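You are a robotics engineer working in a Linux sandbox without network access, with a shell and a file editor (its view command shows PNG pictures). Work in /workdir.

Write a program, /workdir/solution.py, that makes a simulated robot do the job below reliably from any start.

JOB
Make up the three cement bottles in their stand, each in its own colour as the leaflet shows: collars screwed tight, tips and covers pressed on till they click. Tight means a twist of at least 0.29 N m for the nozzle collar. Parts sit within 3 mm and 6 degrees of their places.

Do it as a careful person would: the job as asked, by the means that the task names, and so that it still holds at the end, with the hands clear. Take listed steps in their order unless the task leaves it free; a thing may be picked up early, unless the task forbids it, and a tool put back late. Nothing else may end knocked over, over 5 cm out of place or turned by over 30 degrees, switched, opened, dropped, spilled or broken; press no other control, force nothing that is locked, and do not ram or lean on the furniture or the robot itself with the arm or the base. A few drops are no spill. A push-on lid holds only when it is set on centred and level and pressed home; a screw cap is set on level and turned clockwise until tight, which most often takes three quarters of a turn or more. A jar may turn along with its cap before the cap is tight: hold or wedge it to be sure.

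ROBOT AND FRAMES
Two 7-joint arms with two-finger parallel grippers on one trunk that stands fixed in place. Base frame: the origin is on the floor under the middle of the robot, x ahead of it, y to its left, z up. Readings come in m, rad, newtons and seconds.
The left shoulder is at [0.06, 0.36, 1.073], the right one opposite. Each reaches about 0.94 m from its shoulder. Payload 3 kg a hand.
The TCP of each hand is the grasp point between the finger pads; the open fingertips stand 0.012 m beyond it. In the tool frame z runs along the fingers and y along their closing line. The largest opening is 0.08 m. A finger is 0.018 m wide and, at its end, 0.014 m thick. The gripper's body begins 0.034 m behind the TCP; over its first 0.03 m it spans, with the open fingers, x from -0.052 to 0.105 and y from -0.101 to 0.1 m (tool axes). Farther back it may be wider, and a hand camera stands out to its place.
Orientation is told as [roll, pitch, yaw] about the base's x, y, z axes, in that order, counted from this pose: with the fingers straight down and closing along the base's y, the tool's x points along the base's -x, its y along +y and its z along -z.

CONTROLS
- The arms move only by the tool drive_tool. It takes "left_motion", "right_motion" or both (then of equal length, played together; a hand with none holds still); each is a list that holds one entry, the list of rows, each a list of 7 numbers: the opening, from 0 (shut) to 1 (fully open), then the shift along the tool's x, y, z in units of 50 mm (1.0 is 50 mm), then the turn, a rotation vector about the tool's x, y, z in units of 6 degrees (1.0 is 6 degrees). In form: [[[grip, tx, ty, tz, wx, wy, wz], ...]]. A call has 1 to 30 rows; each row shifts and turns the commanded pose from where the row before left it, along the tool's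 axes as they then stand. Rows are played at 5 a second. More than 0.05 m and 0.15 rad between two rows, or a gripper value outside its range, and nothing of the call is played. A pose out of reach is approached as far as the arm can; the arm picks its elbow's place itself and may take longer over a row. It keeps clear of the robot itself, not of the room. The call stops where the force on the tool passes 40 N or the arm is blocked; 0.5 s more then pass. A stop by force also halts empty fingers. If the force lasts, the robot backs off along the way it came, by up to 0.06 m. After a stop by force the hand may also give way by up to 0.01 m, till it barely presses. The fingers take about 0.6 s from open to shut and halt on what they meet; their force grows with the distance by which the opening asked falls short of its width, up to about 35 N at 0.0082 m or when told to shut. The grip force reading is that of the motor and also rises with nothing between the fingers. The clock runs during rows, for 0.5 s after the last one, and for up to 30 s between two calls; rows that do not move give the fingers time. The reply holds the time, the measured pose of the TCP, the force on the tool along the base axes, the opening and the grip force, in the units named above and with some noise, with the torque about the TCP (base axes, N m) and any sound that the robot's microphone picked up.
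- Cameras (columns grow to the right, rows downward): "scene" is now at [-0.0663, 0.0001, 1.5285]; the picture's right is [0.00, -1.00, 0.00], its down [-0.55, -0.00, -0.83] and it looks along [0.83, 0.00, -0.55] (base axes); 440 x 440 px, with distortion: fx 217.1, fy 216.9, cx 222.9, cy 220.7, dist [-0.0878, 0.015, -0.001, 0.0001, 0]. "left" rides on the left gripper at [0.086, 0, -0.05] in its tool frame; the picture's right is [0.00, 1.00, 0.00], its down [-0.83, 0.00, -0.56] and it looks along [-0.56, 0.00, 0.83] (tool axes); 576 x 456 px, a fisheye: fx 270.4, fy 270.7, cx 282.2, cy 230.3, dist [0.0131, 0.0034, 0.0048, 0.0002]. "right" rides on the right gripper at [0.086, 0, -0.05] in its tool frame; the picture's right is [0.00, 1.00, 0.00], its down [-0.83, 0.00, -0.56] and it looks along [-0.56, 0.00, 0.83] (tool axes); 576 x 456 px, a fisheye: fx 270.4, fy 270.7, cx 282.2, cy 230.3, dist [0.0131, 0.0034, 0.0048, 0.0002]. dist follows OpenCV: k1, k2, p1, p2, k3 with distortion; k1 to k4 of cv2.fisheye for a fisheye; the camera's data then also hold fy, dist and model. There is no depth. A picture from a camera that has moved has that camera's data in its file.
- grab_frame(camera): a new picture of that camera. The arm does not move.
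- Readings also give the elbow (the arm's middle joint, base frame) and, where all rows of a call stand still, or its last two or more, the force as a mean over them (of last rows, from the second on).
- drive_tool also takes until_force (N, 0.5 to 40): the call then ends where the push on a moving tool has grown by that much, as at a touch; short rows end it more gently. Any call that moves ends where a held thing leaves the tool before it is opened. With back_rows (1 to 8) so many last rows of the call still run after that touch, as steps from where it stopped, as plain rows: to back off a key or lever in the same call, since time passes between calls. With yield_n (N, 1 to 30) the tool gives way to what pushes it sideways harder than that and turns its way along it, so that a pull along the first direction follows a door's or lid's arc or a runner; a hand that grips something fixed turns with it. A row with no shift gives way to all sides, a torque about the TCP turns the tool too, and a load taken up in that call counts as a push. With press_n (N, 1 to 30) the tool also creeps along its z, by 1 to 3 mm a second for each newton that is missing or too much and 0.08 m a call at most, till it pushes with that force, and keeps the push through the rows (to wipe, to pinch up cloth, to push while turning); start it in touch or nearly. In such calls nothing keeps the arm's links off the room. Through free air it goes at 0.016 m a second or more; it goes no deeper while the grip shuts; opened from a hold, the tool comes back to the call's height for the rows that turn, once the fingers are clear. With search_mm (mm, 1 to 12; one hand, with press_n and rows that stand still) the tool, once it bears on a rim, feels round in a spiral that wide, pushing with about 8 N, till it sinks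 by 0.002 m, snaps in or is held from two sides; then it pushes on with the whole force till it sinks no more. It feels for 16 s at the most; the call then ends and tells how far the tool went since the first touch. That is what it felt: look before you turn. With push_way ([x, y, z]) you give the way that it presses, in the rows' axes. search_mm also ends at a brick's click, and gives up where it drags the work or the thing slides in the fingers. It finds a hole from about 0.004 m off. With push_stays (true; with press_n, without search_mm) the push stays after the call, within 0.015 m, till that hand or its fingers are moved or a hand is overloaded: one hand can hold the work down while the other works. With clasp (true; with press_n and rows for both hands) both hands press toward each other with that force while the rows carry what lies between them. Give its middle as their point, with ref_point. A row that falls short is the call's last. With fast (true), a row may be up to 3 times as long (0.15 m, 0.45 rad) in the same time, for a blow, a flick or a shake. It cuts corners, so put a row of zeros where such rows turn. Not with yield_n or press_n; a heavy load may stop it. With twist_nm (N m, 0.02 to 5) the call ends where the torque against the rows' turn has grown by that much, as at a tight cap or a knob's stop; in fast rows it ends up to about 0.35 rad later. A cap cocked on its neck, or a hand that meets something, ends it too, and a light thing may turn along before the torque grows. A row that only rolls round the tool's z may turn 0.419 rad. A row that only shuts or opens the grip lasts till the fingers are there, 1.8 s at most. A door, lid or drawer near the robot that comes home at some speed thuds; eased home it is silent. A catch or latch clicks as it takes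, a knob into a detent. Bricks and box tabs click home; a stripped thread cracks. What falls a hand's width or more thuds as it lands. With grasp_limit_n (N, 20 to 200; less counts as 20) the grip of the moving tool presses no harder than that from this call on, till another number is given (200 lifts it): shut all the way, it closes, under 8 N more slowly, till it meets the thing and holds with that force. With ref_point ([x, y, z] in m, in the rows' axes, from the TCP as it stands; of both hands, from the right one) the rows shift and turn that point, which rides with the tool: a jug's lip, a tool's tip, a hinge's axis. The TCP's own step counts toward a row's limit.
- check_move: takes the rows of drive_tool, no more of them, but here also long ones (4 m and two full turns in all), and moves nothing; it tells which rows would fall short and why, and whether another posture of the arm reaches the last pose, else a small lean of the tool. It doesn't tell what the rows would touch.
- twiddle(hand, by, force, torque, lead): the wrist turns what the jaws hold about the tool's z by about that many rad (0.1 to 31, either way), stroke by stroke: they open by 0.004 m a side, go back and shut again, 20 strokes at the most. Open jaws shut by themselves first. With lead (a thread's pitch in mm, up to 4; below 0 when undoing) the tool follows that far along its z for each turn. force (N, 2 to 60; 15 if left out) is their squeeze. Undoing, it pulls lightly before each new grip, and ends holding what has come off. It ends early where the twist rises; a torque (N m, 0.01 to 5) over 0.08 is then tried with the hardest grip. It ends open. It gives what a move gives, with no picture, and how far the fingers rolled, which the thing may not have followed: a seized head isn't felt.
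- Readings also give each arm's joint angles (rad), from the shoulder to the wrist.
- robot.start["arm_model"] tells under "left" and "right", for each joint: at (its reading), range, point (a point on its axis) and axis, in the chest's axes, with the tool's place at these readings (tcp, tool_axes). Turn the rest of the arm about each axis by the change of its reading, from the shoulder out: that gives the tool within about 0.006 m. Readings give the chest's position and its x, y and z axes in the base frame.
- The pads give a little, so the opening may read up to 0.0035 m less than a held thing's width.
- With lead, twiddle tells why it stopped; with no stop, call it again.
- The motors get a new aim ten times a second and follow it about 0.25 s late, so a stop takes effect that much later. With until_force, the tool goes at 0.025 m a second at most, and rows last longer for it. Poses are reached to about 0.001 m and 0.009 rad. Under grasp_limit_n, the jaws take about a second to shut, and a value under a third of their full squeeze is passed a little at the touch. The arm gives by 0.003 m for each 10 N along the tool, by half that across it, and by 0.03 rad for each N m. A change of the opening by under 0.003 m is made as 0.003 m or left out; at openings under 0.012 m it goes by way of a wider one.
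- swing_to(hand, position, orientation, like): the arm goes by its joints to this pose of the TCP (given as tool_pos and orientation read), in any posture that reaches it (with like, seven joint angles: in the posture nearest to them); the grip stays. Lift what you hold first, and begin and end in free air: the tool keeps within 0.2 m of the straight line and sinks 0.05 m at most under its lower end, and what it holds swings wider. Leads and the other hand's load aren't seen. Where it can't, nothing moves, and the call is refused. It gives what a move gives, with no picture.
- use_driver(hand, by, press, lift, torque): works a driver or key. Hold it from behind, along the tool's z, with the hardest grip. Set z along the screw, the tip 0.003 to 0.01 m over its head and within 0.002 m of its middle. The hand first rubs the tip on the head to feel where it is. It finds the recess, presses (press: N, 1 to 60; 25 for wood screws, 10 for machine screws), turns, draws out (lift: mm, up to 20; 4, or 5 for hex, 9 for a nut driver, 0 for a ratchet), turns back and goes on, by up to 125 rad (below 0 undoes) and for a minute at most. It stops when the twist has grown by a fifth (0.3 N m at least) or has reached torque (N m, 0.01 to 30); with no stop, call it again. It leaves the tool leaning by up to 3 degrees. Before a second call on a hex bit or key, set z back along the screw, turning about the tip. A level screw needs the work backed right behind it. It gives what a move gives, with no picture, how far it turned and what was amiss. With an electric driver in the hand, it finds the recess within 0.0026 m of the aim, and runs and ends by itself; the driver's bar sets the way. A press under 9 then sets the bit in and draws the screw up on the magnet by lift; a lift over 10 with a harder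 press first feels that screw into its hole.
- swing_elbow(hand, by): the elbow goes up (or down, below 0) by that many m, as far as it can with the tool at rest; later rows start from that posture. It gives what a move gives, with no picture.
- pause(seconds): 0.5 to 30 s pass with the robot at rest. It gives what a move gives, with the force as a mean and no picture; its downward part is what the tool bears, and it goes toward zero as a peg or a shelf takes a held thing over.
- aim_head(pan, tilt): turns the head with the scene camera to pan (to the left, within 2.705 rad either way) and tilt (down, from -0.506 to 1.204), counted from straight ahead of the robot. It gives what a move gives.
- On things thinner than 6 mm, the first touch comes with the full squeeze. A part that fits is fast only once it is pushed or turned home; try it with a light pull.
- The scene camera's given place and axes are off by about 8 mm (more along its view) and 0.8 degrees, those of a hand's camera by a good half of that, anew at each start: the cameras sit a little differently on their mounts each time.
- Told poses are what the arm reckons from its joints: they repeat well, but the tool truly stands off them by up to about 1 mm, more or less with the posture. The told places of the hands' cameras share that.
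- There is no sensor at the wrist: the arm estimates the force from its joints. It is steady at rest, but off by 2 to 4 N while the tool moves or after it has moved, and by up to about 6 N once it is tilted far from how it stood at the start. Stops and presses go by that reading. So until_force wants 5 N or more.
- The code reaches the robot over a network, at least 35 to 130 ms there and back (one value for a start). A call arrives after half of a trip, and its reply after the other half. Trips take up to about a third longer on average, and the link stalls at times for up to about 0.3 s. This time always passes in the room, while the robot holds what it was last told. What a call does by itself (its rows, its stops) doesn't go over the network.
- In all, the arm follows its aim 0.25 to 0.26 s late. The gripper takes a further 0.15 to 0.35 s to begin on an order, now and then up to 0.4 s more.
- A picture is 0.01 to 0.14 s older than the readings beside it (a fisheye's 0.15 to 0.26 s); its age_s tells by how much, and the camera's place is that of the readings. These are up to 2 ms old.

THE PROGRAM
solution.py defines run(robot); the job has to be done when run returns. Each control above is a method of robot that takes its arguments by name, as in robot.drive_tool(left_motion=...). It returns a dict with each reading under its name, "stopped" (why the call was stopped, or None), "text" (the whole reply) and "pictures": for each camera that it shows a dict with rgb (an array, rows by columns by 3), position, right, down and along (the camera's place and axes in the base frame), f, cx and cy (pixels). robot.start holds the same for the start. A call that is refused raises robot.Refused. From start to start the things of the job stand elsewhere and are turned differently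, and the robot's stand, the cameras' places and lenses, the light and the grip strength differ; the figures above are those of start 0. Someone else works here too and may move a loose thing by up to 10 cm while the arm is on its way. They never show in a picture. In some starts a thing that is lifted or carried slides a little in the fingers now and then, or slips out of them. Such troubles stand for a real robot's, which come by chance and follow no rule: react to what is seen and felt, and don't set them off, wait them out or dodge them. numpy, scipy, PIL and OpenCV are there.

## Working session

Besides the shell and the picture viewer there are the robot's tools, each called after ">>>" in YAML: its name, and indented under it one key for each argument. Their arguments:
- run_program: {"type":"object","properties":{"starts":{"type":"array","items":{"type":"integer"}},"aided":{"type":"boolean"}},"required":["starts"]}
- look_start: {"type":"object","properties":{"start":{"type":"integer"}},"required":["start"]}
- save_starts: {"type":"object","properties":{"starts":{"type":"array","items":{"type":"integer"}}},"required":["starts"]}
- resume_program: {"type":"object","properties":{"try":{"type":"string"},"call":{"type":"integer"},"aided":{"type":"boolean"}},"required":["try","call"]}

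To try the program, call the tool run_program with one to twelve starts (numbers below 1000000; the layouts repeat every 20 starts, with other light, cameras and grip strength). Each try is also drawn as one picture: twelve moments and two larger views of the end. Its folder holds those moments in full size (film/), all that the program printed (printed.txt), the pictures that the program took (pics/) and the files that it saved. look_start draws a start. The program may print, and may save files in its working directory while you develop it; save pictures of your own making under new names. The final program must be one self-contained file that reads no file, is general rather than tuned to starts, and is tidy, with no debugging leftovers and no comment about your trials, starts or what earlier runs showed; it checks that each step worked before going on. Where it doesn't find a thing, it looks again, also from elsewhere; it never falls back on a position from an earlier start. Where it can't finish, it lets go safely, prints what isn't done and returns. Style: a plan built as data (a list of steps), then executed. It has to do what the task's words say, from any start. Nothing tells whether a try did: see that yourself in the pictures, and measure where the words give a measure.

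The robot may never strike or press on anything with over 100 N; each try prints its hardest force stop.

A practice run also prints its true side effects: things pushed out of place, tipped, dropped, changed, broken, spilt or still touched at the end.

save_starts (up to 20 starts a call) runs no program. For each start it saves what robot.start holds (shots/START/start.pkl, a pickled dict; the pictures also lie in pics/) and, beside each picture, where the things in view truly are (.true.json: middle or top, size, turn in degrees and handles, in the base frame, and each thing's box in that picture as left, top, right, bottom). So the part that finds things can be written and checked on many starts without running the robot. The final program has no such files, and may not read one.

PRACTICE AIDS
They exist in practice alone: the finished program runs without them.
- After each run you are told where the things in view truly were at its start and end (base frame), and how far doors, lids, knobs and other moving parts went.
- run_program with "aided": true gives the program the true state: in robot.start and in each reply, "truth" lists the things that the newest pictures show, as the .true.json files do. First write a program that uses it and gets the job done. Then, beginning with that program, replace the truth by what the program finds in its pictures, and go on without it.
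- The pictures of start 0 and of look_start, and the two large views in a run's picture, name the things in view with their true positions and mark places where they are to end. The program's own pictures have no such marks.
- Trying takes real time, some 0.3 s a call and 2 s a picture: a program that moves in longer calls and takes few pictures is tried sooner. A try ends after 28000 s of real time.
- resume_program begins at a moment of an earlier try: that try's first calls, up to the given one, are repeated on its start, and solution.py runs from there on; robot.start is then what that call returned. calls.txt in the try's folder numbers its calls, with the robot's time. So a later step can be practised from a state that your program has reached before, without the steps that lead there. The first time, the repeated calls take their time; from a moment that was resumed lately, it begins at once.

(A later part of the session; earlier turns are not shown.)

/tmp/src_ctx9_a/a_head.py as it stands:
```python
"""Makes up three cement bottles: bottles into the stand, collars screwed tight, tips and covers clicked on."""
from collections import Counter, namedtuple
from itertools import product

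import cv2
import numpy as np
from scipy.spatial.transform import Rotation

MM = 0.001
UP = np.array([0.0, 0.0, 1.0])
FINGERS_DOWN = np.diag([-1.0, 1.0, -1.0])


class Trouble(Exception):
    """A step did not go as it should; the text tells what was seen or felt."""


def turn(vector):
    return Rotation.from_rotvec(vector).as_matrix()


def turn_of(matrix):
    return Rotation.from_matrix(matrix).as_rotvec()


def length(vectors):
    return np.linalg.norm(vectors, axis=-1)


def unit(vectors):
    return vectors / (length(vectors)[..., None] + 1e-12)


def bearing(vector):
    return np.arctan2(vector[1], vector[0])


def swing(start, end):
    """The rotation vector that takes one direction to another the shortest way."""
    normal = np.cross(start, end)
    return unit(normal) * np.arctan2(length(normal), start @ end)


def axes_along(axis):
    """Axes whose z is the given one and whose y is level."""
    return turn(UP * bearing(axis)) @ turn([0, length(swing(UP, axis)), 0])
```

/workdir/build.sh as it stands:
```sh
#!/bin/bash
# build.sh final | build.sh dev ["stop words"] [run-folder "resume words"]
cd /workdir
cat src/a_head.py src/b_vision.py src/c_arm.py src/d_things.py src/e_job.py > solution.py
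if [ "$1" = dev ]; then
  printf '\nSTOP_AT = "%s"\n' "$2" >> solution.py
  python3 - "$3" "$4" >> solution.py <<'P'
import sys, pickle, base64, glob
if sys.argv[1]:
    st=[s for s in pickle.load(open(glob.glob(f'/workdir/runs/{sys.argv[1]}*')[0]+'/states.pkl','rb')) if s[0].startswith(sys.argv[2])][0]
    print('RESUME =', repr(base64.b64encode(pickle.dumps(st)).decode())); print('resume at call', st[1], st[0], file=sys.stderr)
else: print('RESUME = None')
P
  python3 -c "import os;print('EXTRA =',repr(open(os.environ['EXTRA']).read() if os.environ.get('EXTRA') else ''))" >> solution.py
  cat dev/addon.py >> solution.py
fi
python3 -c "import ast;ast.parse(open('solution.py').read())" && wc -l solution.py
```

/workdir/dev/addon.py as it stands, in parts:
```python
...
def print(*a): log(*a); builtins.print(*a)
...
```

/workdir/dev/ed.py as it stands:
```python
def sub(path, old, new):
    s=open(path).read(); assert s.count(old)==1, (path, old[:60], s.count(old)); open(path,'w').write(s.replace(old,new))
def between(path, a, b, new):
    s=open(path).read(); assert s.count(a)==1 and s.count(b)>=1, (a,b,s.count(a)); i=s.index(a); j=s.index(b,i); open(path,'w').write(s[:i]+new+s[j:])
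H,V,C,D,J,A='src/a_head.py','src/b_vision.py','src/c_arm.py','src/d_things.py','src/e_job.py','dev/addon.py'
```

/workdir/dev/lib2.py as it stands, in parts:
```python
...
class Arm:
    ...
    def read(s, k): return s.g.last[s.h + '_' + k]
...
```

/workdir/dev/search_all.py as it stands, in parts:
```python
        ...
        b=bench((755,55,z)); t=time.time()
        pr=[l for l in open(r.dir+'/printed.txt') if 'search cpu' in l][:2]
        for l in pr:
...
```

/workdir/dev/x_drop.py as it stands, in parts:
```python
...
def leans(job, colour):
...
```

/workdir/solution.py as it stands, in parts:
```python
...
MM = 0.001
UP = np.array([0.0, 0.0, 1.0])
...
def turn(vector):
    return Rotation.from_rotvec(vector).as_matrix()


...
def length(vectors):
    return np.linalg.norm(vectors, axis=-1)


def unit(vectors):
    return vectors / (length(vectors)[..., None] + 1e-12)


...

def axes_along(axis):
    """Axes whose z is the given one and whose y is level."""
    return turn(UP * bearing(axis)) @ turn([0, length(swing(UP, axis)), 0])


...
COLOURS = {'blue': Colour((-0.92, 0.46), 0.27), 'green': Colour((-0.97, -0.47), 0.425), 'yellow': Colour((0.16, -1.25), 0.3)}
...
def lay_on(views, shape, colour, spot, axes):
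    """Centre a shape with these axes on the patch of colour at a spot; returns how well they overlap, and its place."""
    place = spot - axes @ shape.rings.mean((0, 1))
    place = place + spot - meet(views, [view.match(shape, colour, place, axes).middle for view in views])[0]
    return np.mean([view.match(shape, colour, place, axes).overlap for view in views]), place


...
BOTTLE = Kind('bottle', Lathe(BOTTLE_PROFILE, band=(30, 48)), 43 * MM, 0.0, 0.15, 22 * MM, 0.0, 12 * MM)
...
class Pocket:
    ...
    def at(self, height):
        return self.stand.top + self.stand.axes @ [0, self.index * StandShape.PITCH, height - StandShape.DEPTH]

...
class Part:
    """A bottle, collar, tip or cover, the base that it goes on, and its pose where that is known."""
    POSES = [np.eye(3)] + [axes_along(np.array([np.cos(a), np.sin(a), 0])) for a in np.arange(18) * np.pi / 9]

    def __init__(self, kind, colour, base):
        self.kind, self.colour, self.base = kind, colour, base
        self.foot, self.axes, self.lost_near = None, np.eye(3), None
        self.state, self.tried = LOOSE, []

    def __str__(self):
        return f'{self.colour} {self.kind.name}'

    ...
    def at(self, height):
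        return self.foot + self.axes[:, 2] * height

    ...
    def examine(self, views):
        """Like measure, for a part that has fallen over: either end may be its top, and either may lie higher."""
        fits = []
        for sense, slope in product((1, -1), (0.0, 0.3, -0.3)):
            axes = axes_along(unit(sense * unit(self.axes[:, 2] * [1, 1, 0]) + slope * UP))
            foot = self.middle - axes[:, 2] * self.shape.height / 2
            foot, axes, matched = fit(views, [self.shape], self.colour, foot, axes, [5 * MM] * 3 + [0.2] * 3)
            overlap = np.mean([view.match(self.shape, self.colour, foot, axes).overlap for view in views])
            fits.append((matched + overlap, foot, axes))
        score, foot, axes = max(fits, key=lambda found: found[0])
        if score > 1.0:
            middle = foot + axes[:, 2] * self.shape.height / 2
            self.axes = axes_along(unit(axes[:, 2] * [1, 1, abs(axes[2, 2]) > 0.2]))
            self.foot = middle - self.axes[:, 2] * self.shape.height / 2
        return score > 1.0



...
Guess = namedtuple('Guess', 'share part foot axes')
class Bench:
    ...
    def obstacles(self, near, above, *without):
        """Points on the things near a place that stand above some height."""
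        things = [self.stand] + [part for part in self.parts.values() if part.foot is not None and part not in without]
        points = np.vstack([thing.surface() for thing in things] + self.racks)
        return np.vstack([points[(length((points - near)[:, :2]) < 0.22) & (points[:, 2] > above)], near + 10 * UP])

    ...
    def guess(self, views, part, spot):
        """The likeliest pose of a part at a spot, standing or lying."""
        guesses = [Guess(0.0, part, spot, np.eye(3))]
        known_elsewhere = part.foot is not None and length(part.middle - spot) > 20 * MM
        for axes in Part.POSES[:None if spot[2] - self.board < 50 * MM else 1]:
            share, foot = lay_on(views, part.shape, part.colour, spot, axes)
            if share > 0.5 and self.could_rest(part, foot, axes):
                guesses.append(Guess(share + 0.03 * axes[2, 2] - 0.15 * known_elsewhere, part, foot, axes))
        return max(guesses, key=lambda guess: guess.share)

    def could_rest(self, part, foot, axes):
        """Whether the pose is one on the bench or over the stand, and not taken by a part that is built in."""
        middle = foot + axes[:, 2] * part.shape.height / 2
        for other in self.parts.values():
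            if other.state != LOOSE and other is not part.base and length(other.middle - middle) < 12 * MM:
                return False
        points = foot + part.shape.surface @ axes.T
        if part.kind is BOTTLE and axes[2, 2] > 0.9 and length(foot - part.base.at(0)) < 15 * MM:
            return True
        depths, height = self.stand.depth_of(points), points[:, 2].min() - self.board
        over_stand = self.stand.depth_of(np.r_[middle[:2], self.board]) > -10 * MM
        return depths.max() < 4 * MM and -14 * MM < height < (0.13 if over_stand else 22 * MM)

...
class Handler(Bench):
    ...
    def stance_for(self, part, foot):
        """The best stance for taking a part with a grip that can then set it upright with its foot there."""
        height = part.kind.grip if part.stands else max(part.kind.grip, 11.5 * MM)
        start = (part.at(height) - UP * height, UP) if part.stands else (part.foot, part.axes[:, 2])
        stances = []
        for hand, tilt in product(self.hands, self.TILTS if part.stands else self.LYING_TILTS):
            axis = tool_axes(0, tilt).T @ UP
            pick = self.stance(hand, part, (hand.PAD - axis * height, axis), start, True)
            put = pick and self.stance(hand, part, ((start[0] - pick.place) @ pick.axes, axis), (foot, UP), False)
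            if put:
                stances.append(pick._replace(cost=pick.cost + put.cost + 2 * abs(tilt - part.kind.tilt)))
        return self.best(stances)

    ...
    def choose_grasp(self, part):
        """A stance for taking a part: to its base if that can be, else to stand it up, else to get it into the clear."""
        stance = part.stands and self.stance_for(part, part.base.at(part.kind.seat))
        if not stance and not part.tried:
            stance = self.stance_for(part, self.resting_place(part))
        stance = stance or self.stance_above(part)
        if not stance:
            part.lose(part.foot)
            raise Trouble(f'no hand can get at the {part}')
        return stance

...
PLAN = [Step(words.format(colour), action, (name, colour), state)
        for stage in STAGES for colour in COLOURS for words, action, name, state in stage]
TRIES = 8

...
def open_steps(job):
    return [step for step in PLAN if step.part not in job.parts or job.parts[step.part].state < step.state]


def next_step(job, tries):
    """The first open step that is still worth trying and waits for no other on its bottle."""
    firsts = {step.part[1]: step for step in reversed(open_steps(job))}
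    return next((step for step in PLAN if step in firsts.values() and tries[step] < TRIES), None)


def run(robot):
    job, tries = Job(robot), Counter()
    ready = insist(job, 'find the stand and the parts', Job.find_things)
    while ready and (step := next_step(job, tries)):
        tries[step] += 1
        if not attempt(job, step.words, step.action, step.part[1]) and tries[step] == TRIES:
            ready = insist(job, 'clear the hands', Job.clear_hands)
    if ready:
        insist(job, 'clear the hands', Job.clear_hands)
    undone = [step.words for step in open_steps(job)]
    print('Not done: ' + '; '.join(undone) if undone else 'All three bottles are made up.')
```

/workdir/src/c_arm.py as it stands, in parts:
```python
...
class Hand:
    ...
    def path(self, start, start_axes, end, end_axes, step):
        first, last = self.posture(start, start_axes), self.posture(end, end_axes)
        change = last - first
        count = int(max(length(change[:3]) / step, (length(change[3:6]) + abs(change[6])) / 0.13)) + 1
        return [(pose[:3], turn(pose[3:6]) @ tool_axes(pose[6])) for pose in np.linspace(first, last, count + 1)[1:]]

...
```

View /tmp/m54.png

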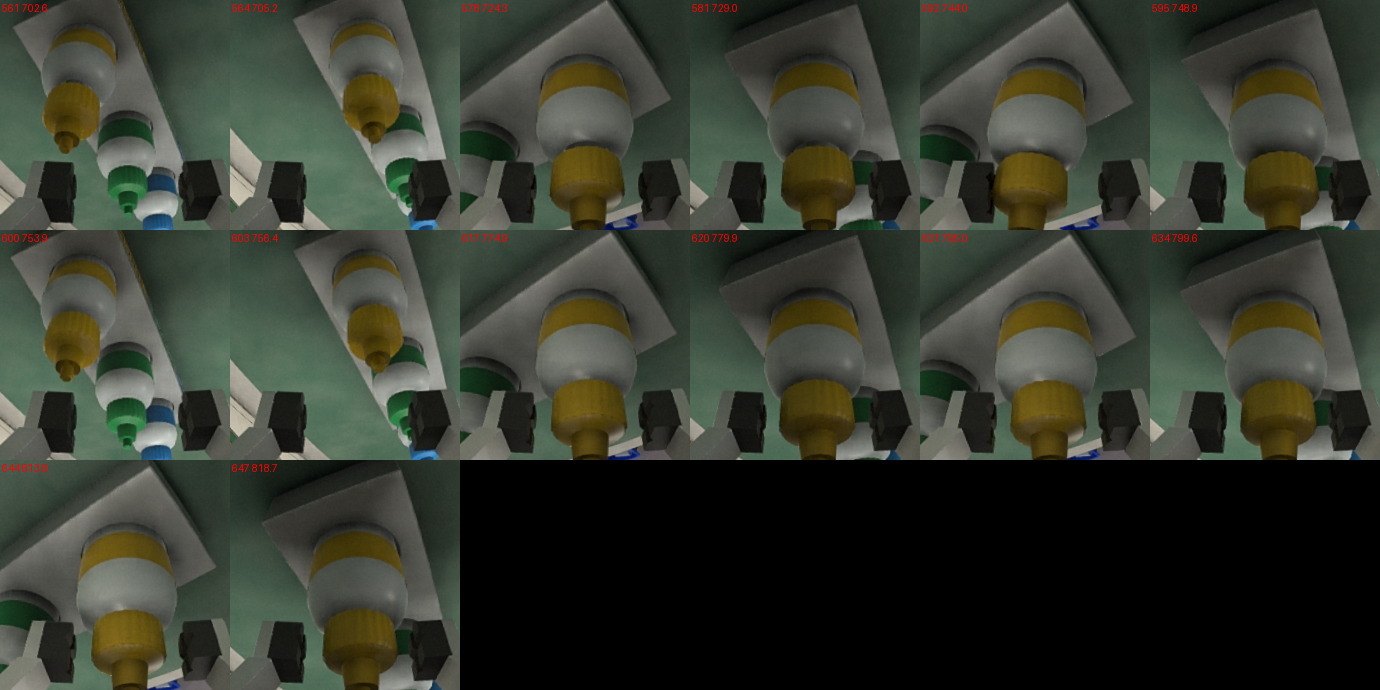

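>>> run_program:
  starts: [156,257,358,459,560,661,762,863,964,1065,1166,1267]

```text
start 156: the program ran to its end; ended at 1469 s after 1201 calls; force stops 0; side effects: none; picture: runs/047_start156/film.png
truly, at the start (base frame, m): blue-banded bottle middle [0.72, 0.385, 0.766], turned -90.0 degrees; green-banded bottle middle [0.81, 0.33, 0.766], turned -90.0 degrees; yellow-banded bottle middle [0.81, 0.435, 0.766], turned -90.0 degrees; nozzle collar middle [0.83, -0.305, 0.743], turned -90.0 degrees; dispensing tip middle [0.75, -0.235, 0.752], turned -90.0 degrees; tip cover middle [0.68, -0.285, 0.75], turned -90.0 degrees; nozzle collar middle [0.83, -0.185, 0.743], turned -90.0 degrees; dispensing tip middle [0.75, -0.285, 0.752], turned -90.0 degrees; tip cover middle [0.68, -0.235, 0.75], turned -90.0 degrees; nozzle collar middle [0.83, -0.245, 0.743], turned -90.0 degrees; dispensing tip middle [0.75, -0.185, 0.752], turned -90.0 degrees; tip cover middle [0.68, -0.185, 0.75], turned -90.0 degrees; bottle stand middle [0.755, 0.055, 0.742], turned -90.0 degrees; cement bottle board middle [0.75, 0.055, 0.73], turned -90.0 degrees
truly, at the end (base frame, m): blue-banded bottle middle [0.757, 0.129, 0.772], turned 176.0 degrees; green-banded bottle middle [0.757, 0.053, 0.772], turned -103.0 degrees; yellow-banded bottle middle [0.757, -0.02, 0.772], turned -125.0 degrees; nozzle collar middle [0.757, 0.129, 0.815], turned 116.0 degrees; dispensing tip middle [0.757, 0.129, 0.84], turned -151.0 degrees; tip cover middle [0.757, 0.129, 0.849], turned -150.0 degrees; nozzle collar middle [0.757, 0.053, 0.815], turned -28.0 degrees; dispensing tip middle [0.757, 0.053, 0.84], turned -149.0 degrees; tip cover middle [0.757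, 0.053, 0.849], turned -151.0 degrees; nozzle collar middle [0.757, -0.02, 0.815], turned -15.0 degrees; dispensing tip middle [0.757, -0.02, 0.841], turned -161.0 degrees; tip cover middle [0.757, -0.02, 0.849], turned -74.0 degrees
The blue collar took a twist of about 0.59 N m.
The green collar took a twist of about 0.52 N m.
The yellow collar took a twist of about 0.52 N m.
All three bottles are made up.

start 257: the program ran to its end; ended at 1490 s after 1270 calls; force stops 0; side effects: none; picture: runs/047_start257/film.png
truly, at the start (base frame, m): blue-banded bottle middle [0.72, 0.385, 0.766], turned -90.0 degrees; green-banded bottle middle [0.81, 0.33, 0.766], turned -90.0 degrees; yellow-banded bottle middle [0.81, 0.435, 0.766], turned -90.0 degrees; nozzle collar middle [0.83, -0.305, 0.743], turned -90.0 degrees; dispensing tip middle [0.75, -0.235, 0.752], turned -90.0 degrees; tip cover middle [0.68, -0.285, 0.75], turned -90.0 degrees; nozzle collar middle [0.83, -0.185, 0.743], turned -90.0 degrees; dispensing tip middle [0.75, -0.285, 0.752], turned -90.0 degrees; tip cover middle [0.68, -0.235, 0.75], turned -90.0 degrees; nozzle collar middle [0.83, -0.245, 0.743], turned -90.0 degrees; dispensing tip middle [0.75, -0.185, 0.752], turned -90.0 degrees; tip cover middle [0.68, -0.185, 0.75], turned -90.0 degrees; bottle stand middle [0.755, 0.055, 0.742], turned -90.0 degrees; cement bottle board middle [0.75, 0.055, 0.73], turned -90.0 degrees; leaflet middle [1.042, 0.124, 0.853], turned -88.0 degrees
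truly, at the end (base frame, m): blue-banded bottle middle [0.758, 0.128, 0.772], turned -104.0 degrees; green-banded bottle middle [0.757, 0.053, 0.772], turned -106.0 degrees; yellow-banded bottle middle [0.757, -0.021, 0.772], turned -130.0 degrees; nozzle collar middle [0.758, 0.128, 0.815], turned -149.0 degrees; dispensing tip middle [0.758, 0.128, 0.84], turned -153.0 degrees; tip cover middle [0.758, 0.128, 0.849], turned -150.0 degrees; nozzle collar middle [0.757, 0.053, 0.815], turned -39.0 degrees; dispensing tip middle [0.757, 0.053, 0.84], turned -151.0 degrees; tip cover middle [0.757, 0.053, 0.849], turned -150.0 degrees; nozzle collar middle [0.757, -0.021, 0.815], turned -40.0 degrees; dispensing tip middle [0.757, -0.021, 0.84], turned -85.0 degrees; tip cover middle [0.757, -0.021, 0.849], turned -75.0 degrees
The blue collar took a twist of about 0.39 N m.
The green collar took a twist of about 0.55 N m.
The yellow collar took a twist of about 0.60 N m.
press the yellow tip on: the yellow tip is not between the fingers
All three bottles are made up.

start 358: the program ran to its end; ended at 1434 s after 1220 calls; force stops 0; side effects: none; picture: runs/047_start358/film.png
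truly, at the start (base frame, m): blue-banded bottle middle [0.72, 0.385, 0.766], turned -90.0 degrees; green-banded bottle middle [0.81, 0.33, 0.766], turned -90.0 degrees; yellow-banded bottle middle [0.81, 0.435, 0.766], turned -90.0 degrees; nozzle collar middle [0.83, -0.305, 0.743], turned -90.0 degrees; dispensing tip middle [0.75, -0.235, 0.752], turned -90.0 degrees; tip cover middle [0.68, -0.285, 0.75], turned -90.0 degrees; nozzle collar middle [0.83, -0.185, 0.743], turned -90.0 degrees; dispensing tip middle [0.75, -0.285, 0.752], turned -90.0 degrees; tip cover middle [0.68, -0.235, 0.75], turned -90.0 degrees; nozzle collar middle [0.83, -0.245, 0.743], turned -90.0 degrees; dispensing tip middle [0.75, -0.185, 0.752], turned -90.0 degrees; tip cover middle [0.68, -0.185, 0.75], turned -90.0 degrees; bottle stand middle [0.755, 0.055, 0.742], turned -90.0 degrees; cement bottle board middle [0.75, 0.055, 0.73], turned -90.0 degrees
truly, at the end (base frame, m): blue-banded bottle middle [0.756, 0.129, 0.772], turned -91.0 degrees; green-banded bottle middle [0.756, 0.054, 0.772], turned -93.0 degrees; yellow-banded bottle middle [0.756, -0.02, 0.772], turned -130.0 degrees; nozzle collar middle [0.756, 0.129, 0.815], turned -137.0 degrees; dispensing tip middle [0.756, 0.129, 0.84], turned -150.0 degrees; tip cover middle [0.756, 0.129, 0.849], turned -150.0 degrees; nozzle collar middle [0.756, 0.054, 0.815], turned -27.0 degrees; dispensing tip middle [0.756, 0.054, 0.84], turned -150.0 degrees; tip cover middle [0.756, 0.054, 0.849], turned -150.0 degrees; nozzle collar middle [0.756, -0.02, 0.815], turned -130.0 degrees; dispensing tip middle [0.757, -0.02, 0.84], turned -150.0 degrees; tip cover middle [0.757, -0.02, 0.849], turned -90.0 degrees
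The blue collar took a twist of about 0.58 N m.
The green collar took a twist of about 0.48 N m.
The yellow collar took a twist of about 0.56 N m.
All three bottles are made up.

start 459: the program ran to its end; ended at 1518 s after 1268 calls; force stops 0; side effects: none; picture: runs/047_start459/film.png
truly, at the start (base frame, m): blue-banded bottle middle [0.72, 0.385, 0.766], turned -90.0 degrees; green-banded bottle middle [0.81, 0.33, 0.766], turned -90.0 degrees; yellow-banded bottle middle [0.81, 0.435, 0.766], turned -90.0 degrees; nozzle collar middle [0.83, -0.305, 0.743], turned -90.0 degrees; dispensing tip middle [0.75, -0.235, 0.752], turned -90.0 degrees; tip cover middle [0.68, -0.285, 0.75], turned -90.0 degrees; nozzle collar middle [0.83, -0.185, 0.743], turned -90.0 degrees; dispensing tip middle [0.75, -0.285, 0.752], turned -90.0 degrees; tip cover middle [0.68, -0.235, 0.75], turned -90.0 degrees; nozzle collar middle [0.83, -0.245, 0.743], turned -90.0 degrees; dispensing tip middle [0.75, -0.185, 0.752], turned -90.0 degrees; tip cover middle [0.68, -0.185, 0.75], turned -90.0 degrees; bottle stand middle [0.755, 0.055, 0.742], turned -90.0 degrees; cement bottle board middle [0.75, 0.055, 0.73], turned -90.0 degrees
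truly, at the end (base frame, m): blue-banded bottle middle [0.757, 0.129, 0.772], turned -103.0 degrees; green-banded bottle middle [0.756, 0.054, 0.772], turned -105.0 degrees; yellow-banded bottle middle [0.756, -0.02, 0.772], turned -159.0 degrees; nozzle collar middle [0.757, 0.129, 0.815], turned -163.0 degrees; dispensing tip middle [0.757, 0.129, 0.841], turned -137.0 degrees; tip cover middle [0.757, 0.129, 0.849], turned -150.0 degrees; nozzle collar middle [0.756, 0.054, 0.815], turned -31.0 degrees; dispensing tip middle [0.756, 0.054, 0.84], turned -151.0 degrees; tip cover middle [0.756, 0.054, 0.849], turned -150.0 degrees; nozzle collar middle [0.756, -0.02, 0.815], turned -74.0 degrees; dispensing tip middle [0.756, -0.02, 0.84], turned -105.0 degrees; tip cover middle [0.756, -0.02, 0.849], turned -75.0 degrees
stand the yellow bottle in its pocket: the yellow bottle is not between the fingers
The blue collar took a twist of about 0.53 N m.
The green collar took a twist of about 0.57 N m.
The yellow collar took a twist of about 0.59 N m.
All three bottles are made up.

start 560: the program ran to its end; ended at 1471 s after 1229 calls; force stops 0; side effects: none; picture: runs/047_start560/film.png
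truly, at the start (base frame, m): blue-banded bottle middle [0.72, 0.385, 0.766], turned -90.0 degrees; green-banded bottle middle [0.81, 0.33, 0.766], turned -90.0 degrees; yellow-banded bottle middle [0.81, 0.435, 0.766], turned -90.0 degrees; nozzle collar middle [0.83, -0.305, 0.743], turned -90.0 degrees; dispensing tip middle [0.75, -0.235, 0.752], turned -90.0 degrees; tip cover middle [0.68, -0.285, 0.75], turned -90.0 degrees; nozzle collar middle [0.83, -0.185, 0.743], turned -90.0 degrees; dispensing tip middle [0.75, -0.285, 0.752], turned -90.0 degrees; tip cover middle [0.68, -0.235, 0.75], turned -90.0 degrees; nozzle collar middle [0.83, -0.245, 0.743], turned -90.0 degrees; dispensing tip middle [0.75, -0.185, 0.752], turned -90.0 degrees; tip cover middle [0.68, -0.185, 0.75], turned -90.0 degrees; bottle stand middle [0.755, 0.055, 0.742], turned -90.0 degrees; cement bottle board middle [0.75, 0.055, 0.73], turned -90.0 degrees
truly, at the end (base frame, m): blue-banded bottle middle [0.757, 0.129, 0.772], turned -98.0 degrees; green-banded bottle middle [0.757, 0.054, 0.772], turned -104.0 degrees; yellow-banded bottle middle [0.757, -0.021, 0.772], turned -131.0 degrees; nozzle collar middle [0.757, 0.129, 0.815], turned -144.0 degrees; dispensing tip middle [0.757, 0.129, 0.841], turned -150.0 degrees; tip cover middle [0.757, 0.129, 0.849], turned -149.0 degrees; nozzle collar middle [0.757, 0.054, 0.815], turned -29.0 degrees; dispensing tip middle [0.757, 0.054, 0.84], turned -150.0 degrees; tip cover middle [0.757, 0.054, 0.849], turned -150.0 degrees; nozzle collar middle [0.757, -0.021, 0.815], turned -56.0 degrees; dispensing tip middle [0.757, -0.021, 0.84], turned -149.0 degrees; tip cover middle [0.757, -0.021, 0.849], turned -89.0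 degrees
The blue collar took a twist of about 0.55 N m.
The green collar took a twist of about 0.53 N m.
The yellow collar took a twist of about 0.52 N m.
All three bottles are made up.

start 661: the program ran to its end; ended at 1408 s after 1236 calls; force stops 0; side effects: none; picture: runs/047_start661/film.png
truly, at the start (base frame, m): blue-banded bottle middle [0.72, 0.385, 0.766], turned -90.0 degrees; green-banded bottle middle [0.81, 0.33, 0.766], turned -90.0 degrees; yellow-banded bottle middle [0.81, 0.435, 0.766], turned -90.0 degrees; nozzle collar middle [0.83, -0.305, 0.743], turned -90.0 degrees; dispensing tip middle [0.75, -0.235, 0.752], turned -90.0 degrees; tip cover middle [0.68, -0.285, 0.75], turned -90.0 degrees; nozzle collar middle [0.83, -0.185, 0.743], turned -90.0 degrees; dispensing tip middle [0.75, -0.285, 0.752], turned -90.0 degrees; tip cover middle [0.68, -0.235, 0.75], turned -90.0 degrees; nozzle collar middle [0.83, -0.245, 0.743], turned -90.0 degrees; dispensing tip middle [0.75, -0.185, 0.752], turned -90.0 degrees; tip cover middle [0.68, -0.185, 0.75], turned -90.0 degrees; bottle stand middle [0.755, 0.055, 0.742], turned -90.0 degrees; cement bottle board middle [0.75, 0.055, 0.73], turned -90.0 degrees
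truly, at the end (base frame, m): blue-banded bottle middle [0.757, 0.129, 0.772], turned -101.0 degrees; green-banded bottle middle [0.756, 0.054, 0.772], turned -103.0 degrees; yellow-banded bottle middle [0.756, -0.02, 0.772], turned -127.0 degrees; nozzle collar middle [0.757, 0.129, 0.815], turned -147.0 degrees; dispensing tip middle [0.757, 0.129, 0.841], turned -150.0 degrees; tip cover middle [0.757, 0.129, 0.849], turned -172.0 degrees; nozzle collar middle [0.756, 0.054, 0.815], turned -28.0 degrees; dispensing tip middle [0.756, 0.054, 0.84], turned -150.0 degrees; tip cover middle [0.756, 0.054, 0.849], turned -150.0 degrees; nozzle collar middle [0.756, -0.02, 0.815], turned -78.0 degrees; dispensing tip middle [0.757, -0.02, 0.84], turned -144.0 degrees; tip cover middle [0.757, -0.02, 0.849], turned -75.0 degrees
The blue collar took a twist of about 0.46 N m.
The green collar took a twist of about 0.48 N m.
The yellow collar took a twist of about 0.49 N m.
press the blue cover on: the blue cover is not between the fingers
All three bottles are made up.

start 762: the program ran to its end; ended at 1440 s after 1220 calls; force stops 0; side effects: none; picture: runs/047_start762/film.png
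truly, at the start (base frame, m): blue-banded bottle middle [0.72, 0.385, 0.766], turned -90.0 degrees; green-banded bottle middle [0.81, 0.33, 0.766], turned -90.0 degrees; yellow-banded bottle middle [0.81, 0.435, 0.766], turned -90.0 degrees; nozzle collar middle [0.83, -0.305, 0.743], turned -90.0 degrees; dispensing tip middle [0.75, -0.235, 0.752], turned -90.0 degrees; tip cover middle [0.68, -0.285, 0.75], turned -90.0 degrees; nozzle collar middle [0.83, -0.185, 0.743], turned -90.0 degrees; dispensing tip middle [0.75, -0.285, 0.752], turned -90.0 degrees; tip cover middle [0.68, -0.235, 0.75], turned -90.0 degrees; nozzle collar middle [0.83, -0.245, 0.743], turned -90.0 degrees; dispensing tip middle [0.75, -0.185, 0.752], turned -90.0 degrees; tip cover middle [0.68, -0.185, 0.75], turned -90.0 degrees; bottle stand middle [0.755, 0.055, 0.742], turned -90.0 degrees; cement bottle board middle [0.75, 0.055, 0.73], turned -90.0 degrees
truly, at the end (base frame, m): blue-banded bottle middle [0.756, 0.129, 0.772], turned -103.0 degrees; green-banded bottle middle [0.756, 0.054, 0.772], turned -106.0 degrees; yellow-banded bottle middle [0.756, -0.02, 0.772], turned -132.0 degrees; nozzle collar middle [0.756, 0.129, 0.815], turned -148.0 degrees; dispensing tip middle [0.756, 0.129, 0.841], turned -149.0 degrees; tip cover middle [0.756, 0.129, 0.849], turned -150.0 degrees; nozzle collar middle [0.756, 0.054, 0.815], turned -30.0 degrees; dispensing tip middle [0.756, 0.054, 0.84], turned -150.0 degrees; tip cover middle [0.756, 0.054, 0.849], turned -150.0 degrees; nozzle collar middle [0.756, -0.02, 0.815], turned -50.0 degrees; dispensing tip middle [0.756, -0.02, 0.84], turned -149.0 degrees; tip cover middle [0.756, -0.02, 0.849], turned -90.0 degrees
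The blue collar took a twist of about 0.47 N m.
The green collar took a twist of about 0.52 N m.
The yellow collar took a twist of about 0.47 N m.
All three bottles are made up.

start 863: the program ran to its end; ended at 1670 s after 1481 calls; force stops 0; side effects: none; picture: runs/047_start863/film.png
truly, at the start (base frame, m): blue-banded bottle middle [0.72, 0.385, 0.766], turned -90.0 degrees; green-banded bottle middle [0.81, 0.33, 0.766], turned -90.0 degrees; yellow-banded bottle middle [0.81, 0.435, 0.766], turned -90.0 degrees; nozzle collar middle [0.83, -0.305, 0.743], turned -90.0 degrees; dispensing tip middle [0.75, -0.235, 0.752], turned -90.0 degrees; tip cover middle [0.68, -0.285, 0.75], turned -90.0 degrees; nozzle collar middle [0.83, -0.185, 0.743], turned -90.0 degrees; dispensing tip middle [0.75, -0.285, 0.752], turned -90.0 degrees; tip cover middle [0.68, -0.235, 0.75], turned -90.0 degrees; nozzle collar middle [0.83, -0.245, 0.743], turned -90.0 degrees; dispensing tip middle [0.75, -0.185, 0.752], turned -90.0 degrees; tip cover middle [0.68, -0.185, 0.75], turned -90.0 degrees; bottle stand middle [0.755, 0.055, 0.742], turned -90.0 degrees; cement bottle board middle [0.75, 0.055, 0.73], turned -90.0 degrees
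truly, at the end (base frame, m): blue-banded bottle middle [0.757, 0.129, 0.772], turned 179.0 degrees; green-banded bottle middle [0.757, 0.054, 0.772], turned -105.0 degrees; yellow-banded bottle middle [0.756, -0.021, 0.772], turned -131.0 degrees; nozzle collar middle [0.757, 0.129, 0.815], turned 134.0 degrees; dispensing tip middle [0.757, 0.129, 0.84], turned -149.0 degrees; tip cover middle [0.757, 0.129, 0.849], turned -70.0 degrees; nozzle collar middle [0.757, 0.054, 0.815], turned -31.0 degrees; dispensing tip middle [0.757, 0.054, 0.841], turned -152.0 degrees; tip cover middle [0.757, 0.054, 0.849], turned -127.0 degrees; nozzle collar middle [0.756, -0.021, 0.815], turned -39.0 degrees; dispensing tip middle [0.757, -0.021, 0.841], turned -149.0 degrees; tip cover middle [0.757, -0.021, 0.849], turned -90.0 degrees
The blue collar took a twist of about 0.59 N m.
The green collar took a twist of about 0.53 N m.
The yellow collar took a twist of about 0.54 N m.
press the blue cover on: the blue cover is not between the fingers
press the green cover on: the green cover is not between the fingers
All three bottles are made up.

start 964: the program ran to its end; ended at 1394 s after 1232 calls; force stops 0; side effects: none; picture: runs/047_start964/film.png
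truly, at the start (base frame, m): blue-banded bottle middle [0.72, 0.385, 0.766], turned -90.0 degrees; green-banded bottle middle [0.81, 0.33, 0.766], turned -90.0 degrees; yellow-banded bottle middle [0.81, 0.435, 0.766], turned -90.0 degrees; nozzle collar middle [0.83, -0.305, 0.743], turned -90.0 degrees; dispensing tip middle [0.75, -0.235, 0.752], turned -90.0 degrees; tip cover middle [0.68, -0.285, 0.75], turned -90.0 degrees; nozzle collar middle [0.83, -0.185, 0.743], turned -90.0 degrees; dispensing tip middle [0.75, -0.285, 0.752], turned -90.0 degrees; tip cover middle [0.68, -0.235, 0.75], turned -90.0 degrees; nozzle collar middle [0.83, -0.245, 0.743], turned -90.0 degrees; dispensing tip middle [0.75, -0.185, 0.752], turned -90.0 degrees; tip cover middle [0.68, -0.185, 0.75], turned -90.0 degrees; bottle stand middle [0.755, 0.055, 0.742], turned -90.0 degrees; cement bottle board middle [0.75, 0.055, 0.73], turned -90.0 degrees
truly, at the end (base frame, m): blue-banded bottle middle [0.756, 0.129, 0.772], turned -79.0 degrees; green-banded bottle middle [0.757, 0.054, 0.772], turned -104.0 degrees; yellow-banded bottle middle [0.756, -0.02, 0.772], turned -130.0 degrees; nozzle collar middle [0.756, 0.129, 0.815], turned -138.0 degrees; dispensing tip middle [0.756, 0.129, 0.84], turned -151.0 degrees; tip cover middle [0.756, 0.129, 0.849], turned -150.0 degrees; nozzle collar middle [0.757, 0.054, 0.815], turned -29.0 degrees; dispensing tip middle [0.757, 0.054, 0.84], turned -151.0 degrees; tip cover middle [0.757, 0.054, 0.849], turned -151.0 degrees; nozzle collar middle [0.756, -0.02, 0.815], turned -40.0 degrees; dispensing tip middle [0.756, -0.02, 0.841], turned -59.0 degrees; tip cover middle [0.757, -0.02, 0.849], turned -76.0 degrees
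The blue collar took a twist of about 0.53 N m.
The green collar took a twist of about 0.46 N m.
The yellow collar took a twist of about 0.56 N m.
All three bottles are made up.

start 1065: the program ran to its end; ended at 1382 s after 1214 calls; force stops 0; side effects: none; picture: runs/047_start1065/film.png
truly, at the start (base frame, m): blue-banded bottle middle [0.72, 0.385, 0.766], turned -90.0 degrees; green-banded bottle middle [0.81, 0.33, 0.766], turned -90.0 degrees; yellow-banded bottle middle [0.81, 0.435, 0.766], turned -90.0 degrees; nozzle collar middle [0.83, -0.305, 0.743], turned -90.0 degrees; dispensing tip middle [0.75, -0.235, 0.752], turned -90.0 degrees; tip cover middle [0.68, -0.285, 0.75], turned -90.0 degrees; nozzle collar middle [0.83, -0.185, 0.743], turned -90.0 degrees; dispensing tip middle [0.75, -0.285, 0.752], turned -90.0 degrees; tip cover middle [0.68, -0.235, 0.75], turned -90.0 degrees; nozzle collar middle [0.83, -0.245, 0.743], turned -90.0 degrees; dispensing tip middle [0.75, -0.185, 0.752], turned -90.0 degrees; tip cover middle [0.68, -0.185, 0.75], turned -90.0 degrees; bottle stand middle [0.755, 0.055, 0.742], turned -90.0 degrees; cement bottle board middle [0.75, 0.055, 0.73], turned -90.0 degrees
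truly, at the end (base frame, m): blue-banded bottle middle [0.756, 0.129, 0.772], turned -99.0 degrees; green-banded bottle middle [0.756, 0.055, 0.772], turned -103.0 degrees; yellow-banded bottle middle [0.756, -0.02, 0.772], turned -129.0 degrees; nozzle collar middle [0.756, 0.129, 0.815], turned -144.0 degrees; dispensing tip middle [0.756, 0.129, 0.841], turned -150.0 degrees; tip cover middle [0.756, 0.129, 0.849], turned -150.0 degrees; nozzle collar middle [0.756, 0.055, 0.815], turned -28.0 degrees; dispensing tip middle [0.756, 0.055, 0.84], turned -150.0 degrees; tip cover middle [0.756, 0.054, 0.849], turned -150.0 degrees; nozzle collar middle [0.756, -0.02, 0.815], turned -84.0 degrees; dispensing tip middle [0.756, -0.02, 0.84], turned -148.0 degrees; tip cover middle [0.756, -0.02, 0.849], turned -89.0 degrees
The blue collar took a twist of about 0.48 N m.
The green collar took a twist of about 0.52 N m.
The yellow collar took a twist of about 0.56 N m.
All three bottles are made up.

start 1166: the program ran to its end; ended at 4071 s after 3438 calls; force stops 0; side effects: none; picture: runs/047_start1166/film.png
truly, at the start (base frame, m): blue-banded bottle middle [0.72, 0.385, 0.766], turned -90.0 degrees; green-banded bottle middle [0.81, 0.33, 0.766], turned -90.0 degrees; yellow-banded bottle middle [0.81, 0.435, 0.766], turned -90.0 degrees; nozzle collar middle [0.83, -0.305, 0.743], turned -90.0 degrees; dispensing tip middle [0.75, -0.235, 0.752], turned -90.0 degrees; tip cover middle [0.68, -0.285, 0.75], turned -90.0 degrees; nozzle collar middle [0.83, -0.185, 0.743], turned -90.0 degrees; dispensing tip middle [0.75, -0.285, 0.752], turned -90.0 degrees; tip cover middle [0.68, -0.235, 0.75], turned -90.0 degrees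; nozzle collar middle [0.83, -0.245, 0.743], turned -90.0 degrees; dispensing tip middle [0.75, -0.185, 0.752], turned -90.0 degrees; tip cover middle [0.68, -0.185, 0.75], turned -90.0 degrees; bottle stand middle [0.755, 0.055, 0.742], turned -90.0 degrees; cement bottle board middle [0.75, 0.055, 0.73], turned -90.0 degrees
truly, at the end (base frame, m): blue-banded bottle middle [0.621, 0.239, 0.749], turned 147.0 degrees; green-banded bottle middle [0.756, 0.055, 0.772], turned -86.0 degrees; yellow-banded bottle middle [0.756, -0.02, 0.772], turned -125.0 degrees; nozzle collar middle [0.83, -0.305, 0.743], turned -90.0 degrees; dispensing tip middle [0.75, -0.235, 0.752], turned -90.0 degrees; tip cover middle [0.68, -0.285, 0.75], turned -90.0 degrees; nozzle collar middle [0.756, 0.055, 0.815], turned -48.0 degrees; dispensing tip middle [0.756, 0.055, 0.841], turned -150.0 degrees; tip cover middle [0.756, 0.055, 0.849], turned -150.0 degrees; nozzle collar middle [0.756, -0.02, 0.815], turned -154.0 degrees; dispensing tip middle [0.756, -0.02, 0.84], turned -44.0 degrees; tip cover middle [0.756, -0.02, 0.849], turned -75.0 degrees
stand the blue bottle in its pocket: the blue bottle is not between the fingers
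stand the blue bottle in its pocket: the blue bottle is not where it was seen
stand the blue bottle in its pocket: the blue bottle is not where it was seen
stand the blue bottle in its pocket: the blue bottle is not where it was seen
stand the blue bottle in its pocket: the blue bottle is not where it was seen
stand the blue bottle in its pocket: the blue bottle is not where it was seen
stand the blue bottle in its pocket: the blue bottle is not where it was seen
stand the blue bottle in its pocket: the blue bottle is not where it was seen
The green collar took a twist of about 0.50 N m.
The yellow collar took a twist of about 0.50 N m.
Not done: stand the blue bottle in its pocket; set the blue collar on its bottle; screw the blue collar down; tighten the blue collar; press the blue tip on; press the blue cover on

start 1267: the program ran to its end; ended at 1489 s after 1290 calls; force stops 0; side effects: none; picture: runs/047_start1267/film.png
truly, at the start (base frame, m): blue-banded bottle middle [0.72, 0.385, 0.766], turned -90.0 degrees; green-banded bottle middle [0.81, 0.33, 0.766], turned -90.0 degrees; yellow-banded bottle middle [0.81, 0.435, 0.766], turned -90.0 degrees; nozzle collar middle [0.83, -0.305, 0.743], turned -90.0 degrees; dispensing tip middle [0.75, -0.235, 0.752], turned -90.0 degrees; tip cover middle [0.68, -0.285, 0.75], turned -90.0 degrees; nozzle collar middle [0.83, -0.185, 0.743], turned -90.0 degrees; dispensing tip middle [0.75, -0.285, 0.752], turned -90.0 degrees; tip cover middle [0.68, -0.235, 0.75], turned -90.0 degrees; nozzle collar middle [0.83, -0.245, 0.743], turned -90.0 degrees; dispensing tip middle [0.75, -0.185, 0.752], turned -90.0 degrees; tip cover middle [0.68, -0.185, 0.75], turned -90.0 degrees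; bottle stand middle [0.755, 0.055, 0.742], turned -90.0 degrees; cement bottle board middle [0.75, 0.055, 0.73], turned -90.0 degrees
truly, at the end (base frame, m): blue-banded bottle middle [0.756, 0.129, 0.772], turned -90.0 degrees; green-banded bottle middle [0.757, 0.053, 0.772], turned 179.0 degrees; yellow-banded bottle middle [0.756, -0.021, 0.772], turned -58.0 degrees; nozzle collar middle [0.756, 0.129, 0.815], turned -136.0 degrees; dispensing tip middle [0.756, 0.129, 0.84], turned -150.0 degrees; tip cover middle [0.756, 0.129, 0.849], turned -151.0 degrees; nozzle collar middle [0.757, 0.053, 0.815], turned -106.0 degrees; dispensing tip middle [0.757, 0.053, 0.84], turned -139.0 degrees; tip cover middle [0.757, 0.053, 0.849], turned -150.0 degrees; nozzle collar middle [0.756, -0.021, 0.815], turned -13.0 degrees; dispensing tip middle [0.757, -0.021, 0.84], turned -147.0 degrees; tip cover middle [0.757, -0.021, 0.849], turned -75.0 degrees
screw the yellow collar down: the yellow collar is not to be seen on its bottle
The blue collar took a twist of about 0.58 N m.
The green collar took a twist of about 0.57 N m.
The yellow collar took a twist of about 0.59 N m.
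press the green tip on: the green tip is not between the fingers
All three bottles are made up.
```

```bash
cd /workdir; python3 - <<'E'
import glob,json,os
from PIL import Image,ImageDraw
d='runs/047_start1166'
g=[l.split() for l in open(d+'/calls.txt') if 'grab_frame' in l]
fs=sorted((f for f in glob.glob(d+'/pics/*.png') if not os.path.basename(f).startswith('000') and 'scene' not in f),key=lambda f:int(os.path.basename(f).split('_')[0]))
print(len(g),len(fs))
sel=list(zip(g,fs[-len(g):]))[8:32]
print([(a[0],os.path.basename(f)) for a,f in sel])
W=Image.new('RGB',(6*240,4*190))
for i,(a,f) in enumerate(sel):
    im=Image.open(f).resize((240,190)); ImageDraw.Draw(im).text((2,2),a[0]+' '+a[1],fill='red'); W.paste(im,(i%6*240,i//6*190))
W.save('/tmp/m.png')
E
```

```text
603 603
[('40', '049_left.png'), ('43', '052_left.png'), ('48', '058_left.png'), ('62', '075_left.png'), ('65', '079_left.png'), ('73', '089_right.png'), ('76', '092_right.png'), ('83', '101_left.png'), ('86', '104_left.png'), ('96', '116_right.png'), ('99', '119_right.png'), ('109', '131_left.png'), ('112', '135_left.png'), ('116', '139_left.png'), ('119', '143_left.png'), ('128', '153_right.png'), ('131', '156_right.png'), ('139', '165_left.png'), ('142', '169_left.png'), ('147', '174_left.png'), ('150', '178_left.png'), ('154', '182_left.png'), ('157', '186_left.png'), ('164', '194_right.png')]
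```

View /tmp/m.png

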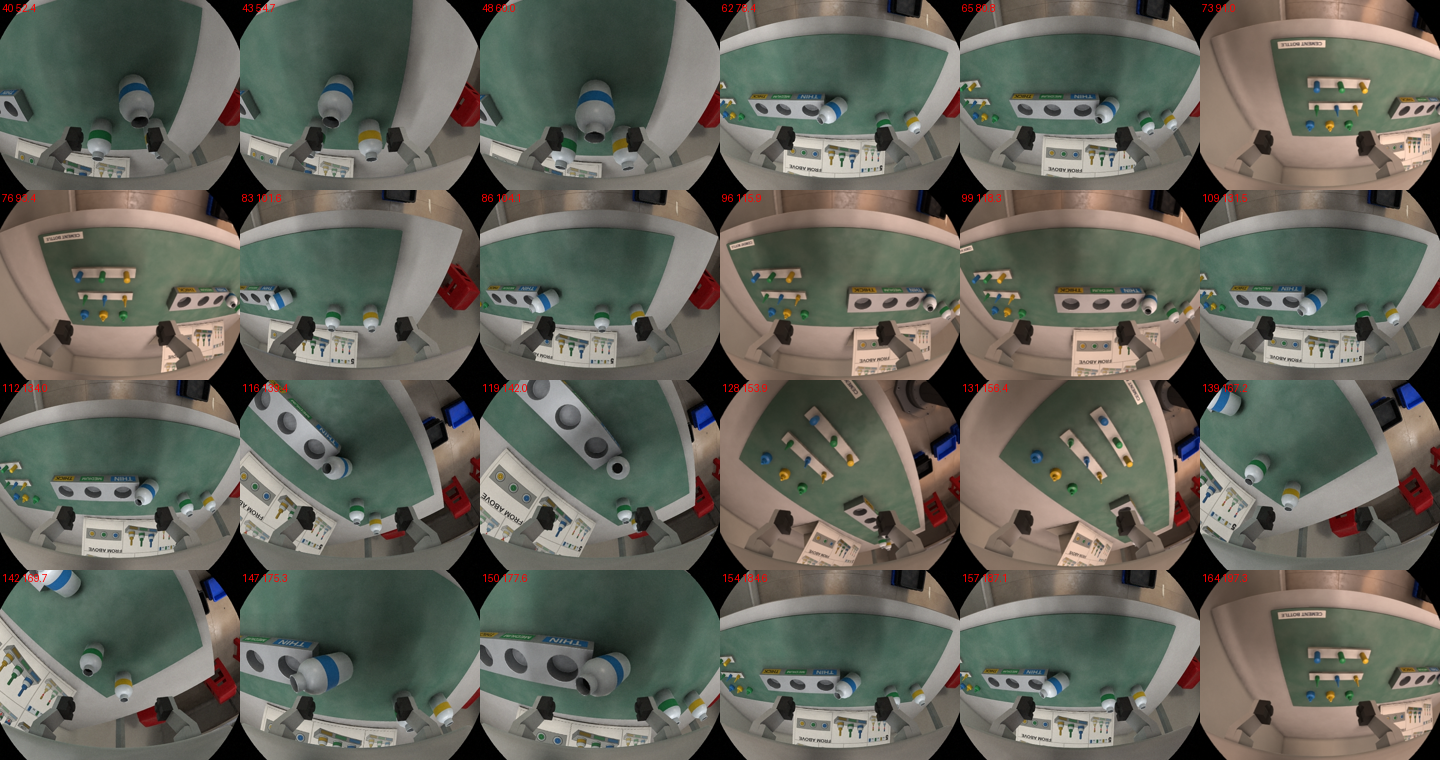

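```bash
cd /workdir; cp -r src /tmp/src_ctx9_b; cp solution.py /tmp/solution_23of24.py; python3 - <<'E'
exec(open('dev/ed.py').read())
sub(D,"""    POSES = [np.eye(3)] + [axes_along(np.array([np.cos(a), np.sin(a), 0])) for a in np.arange(18) * np.pi / 9]
""","""    POSES = [np.eye(3)] + [turn(UP * 2 * np.pi * n / count) @ turn([0, np.radians(lean), 0])
                           for lean, count in ((90, 18), (55, 14), (28, 10)) for n in range(count)]
""")
sub(D,'''        """Like measure, for a part that has fallen over: either end may be its top, and either may lie higher."""
        fits = []
        for sense, slope in product((1, -1), (0.0, 0.3, -0.3)):
            axes = axes_along(unit(sense * unit(self.axes[:, 2] * [1, 1, 0]) + slope * UP))
''','''        """Like measure, for a part that lies or leans: either end may be its top, and its slope is in doubt."""
        fits = []
        for end, slope in product((0.0, np.pi), (0.0, 0.3, -0.3)):
            axes = axes_along(axes_along(self.axes[:, 2]) @ turn([0, end + slope, 0])[:, 2])
''')
sub(J,"""        for axes in Part.POSES[:None if spot[2] - self.board < 50 * MM else 1]:
            share, foot = lay_on(views, part.shape, part.colour, spot, axes)
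            if share > 0.5 and self.could_rest(part, foot, axes):
                guesses.append(Guess(share + 0.03 * axes[2, 2] - 0.15 * known_elsewhere, part, foot, axes))
""","""        for axes in Part.POSES[:None if spot[2] - self.board < 75 * MM else 1]:
            share, foot = lay_on(views, part.shape, part.colour, spot, axes)
            if share > 0.5 and self.could_rest(part, foot, axes):
                likelihood = 0.03 * axes[2, 2] - 0.08 * leans(axes) - 0.15 * known_elsewhere
                guesses.append(Guess(share + likelihood, part, foot, axes))
""")
sub(J,'''        """The likeliest pose of a part at a spot, standing or lying."""''','''        """The likeliest pose of a part at a spot, standing, lying or leaning."""''')
sub(J,'''        """Whether the pose is one on the bench or over the stand, and not taken by a part that is built in."""''',
'''        """Whether the pose has something to rest on, and is not taken by the stand or by a part that is built in."""''')
sub(J,"""        if part.kind is BOTTLE and axes[2, 2] > 0.9 and length(foot - part.base.at(0)) < 15 * MM:
            return True
""","""        pockets = np.array([Pocket(self.stand, colour).at(6 * MM) for colour in COLOURS])
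        if part.kind is BOTTLE and axes[2, 2] > 0.8 and length(pockets - foot).min() < 20 * MM:
            return True
        if leans(axes) and length(self.obstacles(foot, self.board, part)[:, None] - points[::3]).min() > 12 * MM:
            return False
""")
sub(H,"""def axes_along(axis):""","""def leans(axes):
    \"\"\"Whether z is neither upright nor level.\"\"\"
    return 0.1 < abs(axes[2, 2]) < 0.99


def axes_along(axis):""")
sub(J,"""product(self.hands, self.TILTS if part.stands else self.LYING_TILTS):""","""product(self.hands, self.TILTS + self.LYING_TILTS * (not part.stands)):""")
sub(J,"""        stance = part.stands and self.stance_for(part, part.base.at(part.kind.seat))
""","""        stance = (part.stands or not part.tried) and self.stance_for(part, part.base.at(part.kind.seat))
""")
sub(J,"TRIES = 8","TRIES, ROUNDS = 6, 2")
between(J,"def next_step(job, tries):","def run(robot):",'''def next_step(job, tries):
    """The first open step that waits for no other on its bottle; one that keeps failing is put off to the next round."""
    firsts = {step.part[1]: step for step in reversed(open_steps(job))}
    worth_trying = [step for step in PLAN if step in firsts.values() and tries[step] < TRIES * ROUNDS]
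    return min(worth_trying, key=lambda step: tries[step] // TRIES, default=None)


''')
sub(J,"and tries[step] == TRIES:","and tries[step] % TRIES == 0:")
E
sed -n 50,62p runs/047_start1166/calls.txt | tr '\n' ';'; ./build.sh dev "stand the green"; sed -i "s#open(r.dir+'/printed.txt')#open(r.dir+('/log.txt' if os.path.exists(r.dir+'/log.txt') else '/printed.txt'))#" dev/search_all.py; ls runs | grep -E '^(037|040|045)_' | xargs -P 4 -n 1 python3 dev/search_all.py 2>&1 | awk '{if ($3=="[]") {n++; t+=$4} else print} END {print n, "clean, mean cpu", t/n}'
```

```text
50 63.3 s drive_tool;51 65.3 s drive_tool;52 67.1 s drive_tool;53 68.2 s drive_tool;54 69.6 s drive_tool;55 70.8 s drive_tool;56 71.8 s drive_tool;57 73.4 s drive_tool;58 74.7 s drive_tool;59 75.7 s drive_tool;60 77.3 s drive_tool;61 78.3 s pause;62 78.4 s grab_frame;1564 solution.py
60 clean, mean cpu 23.3567
```

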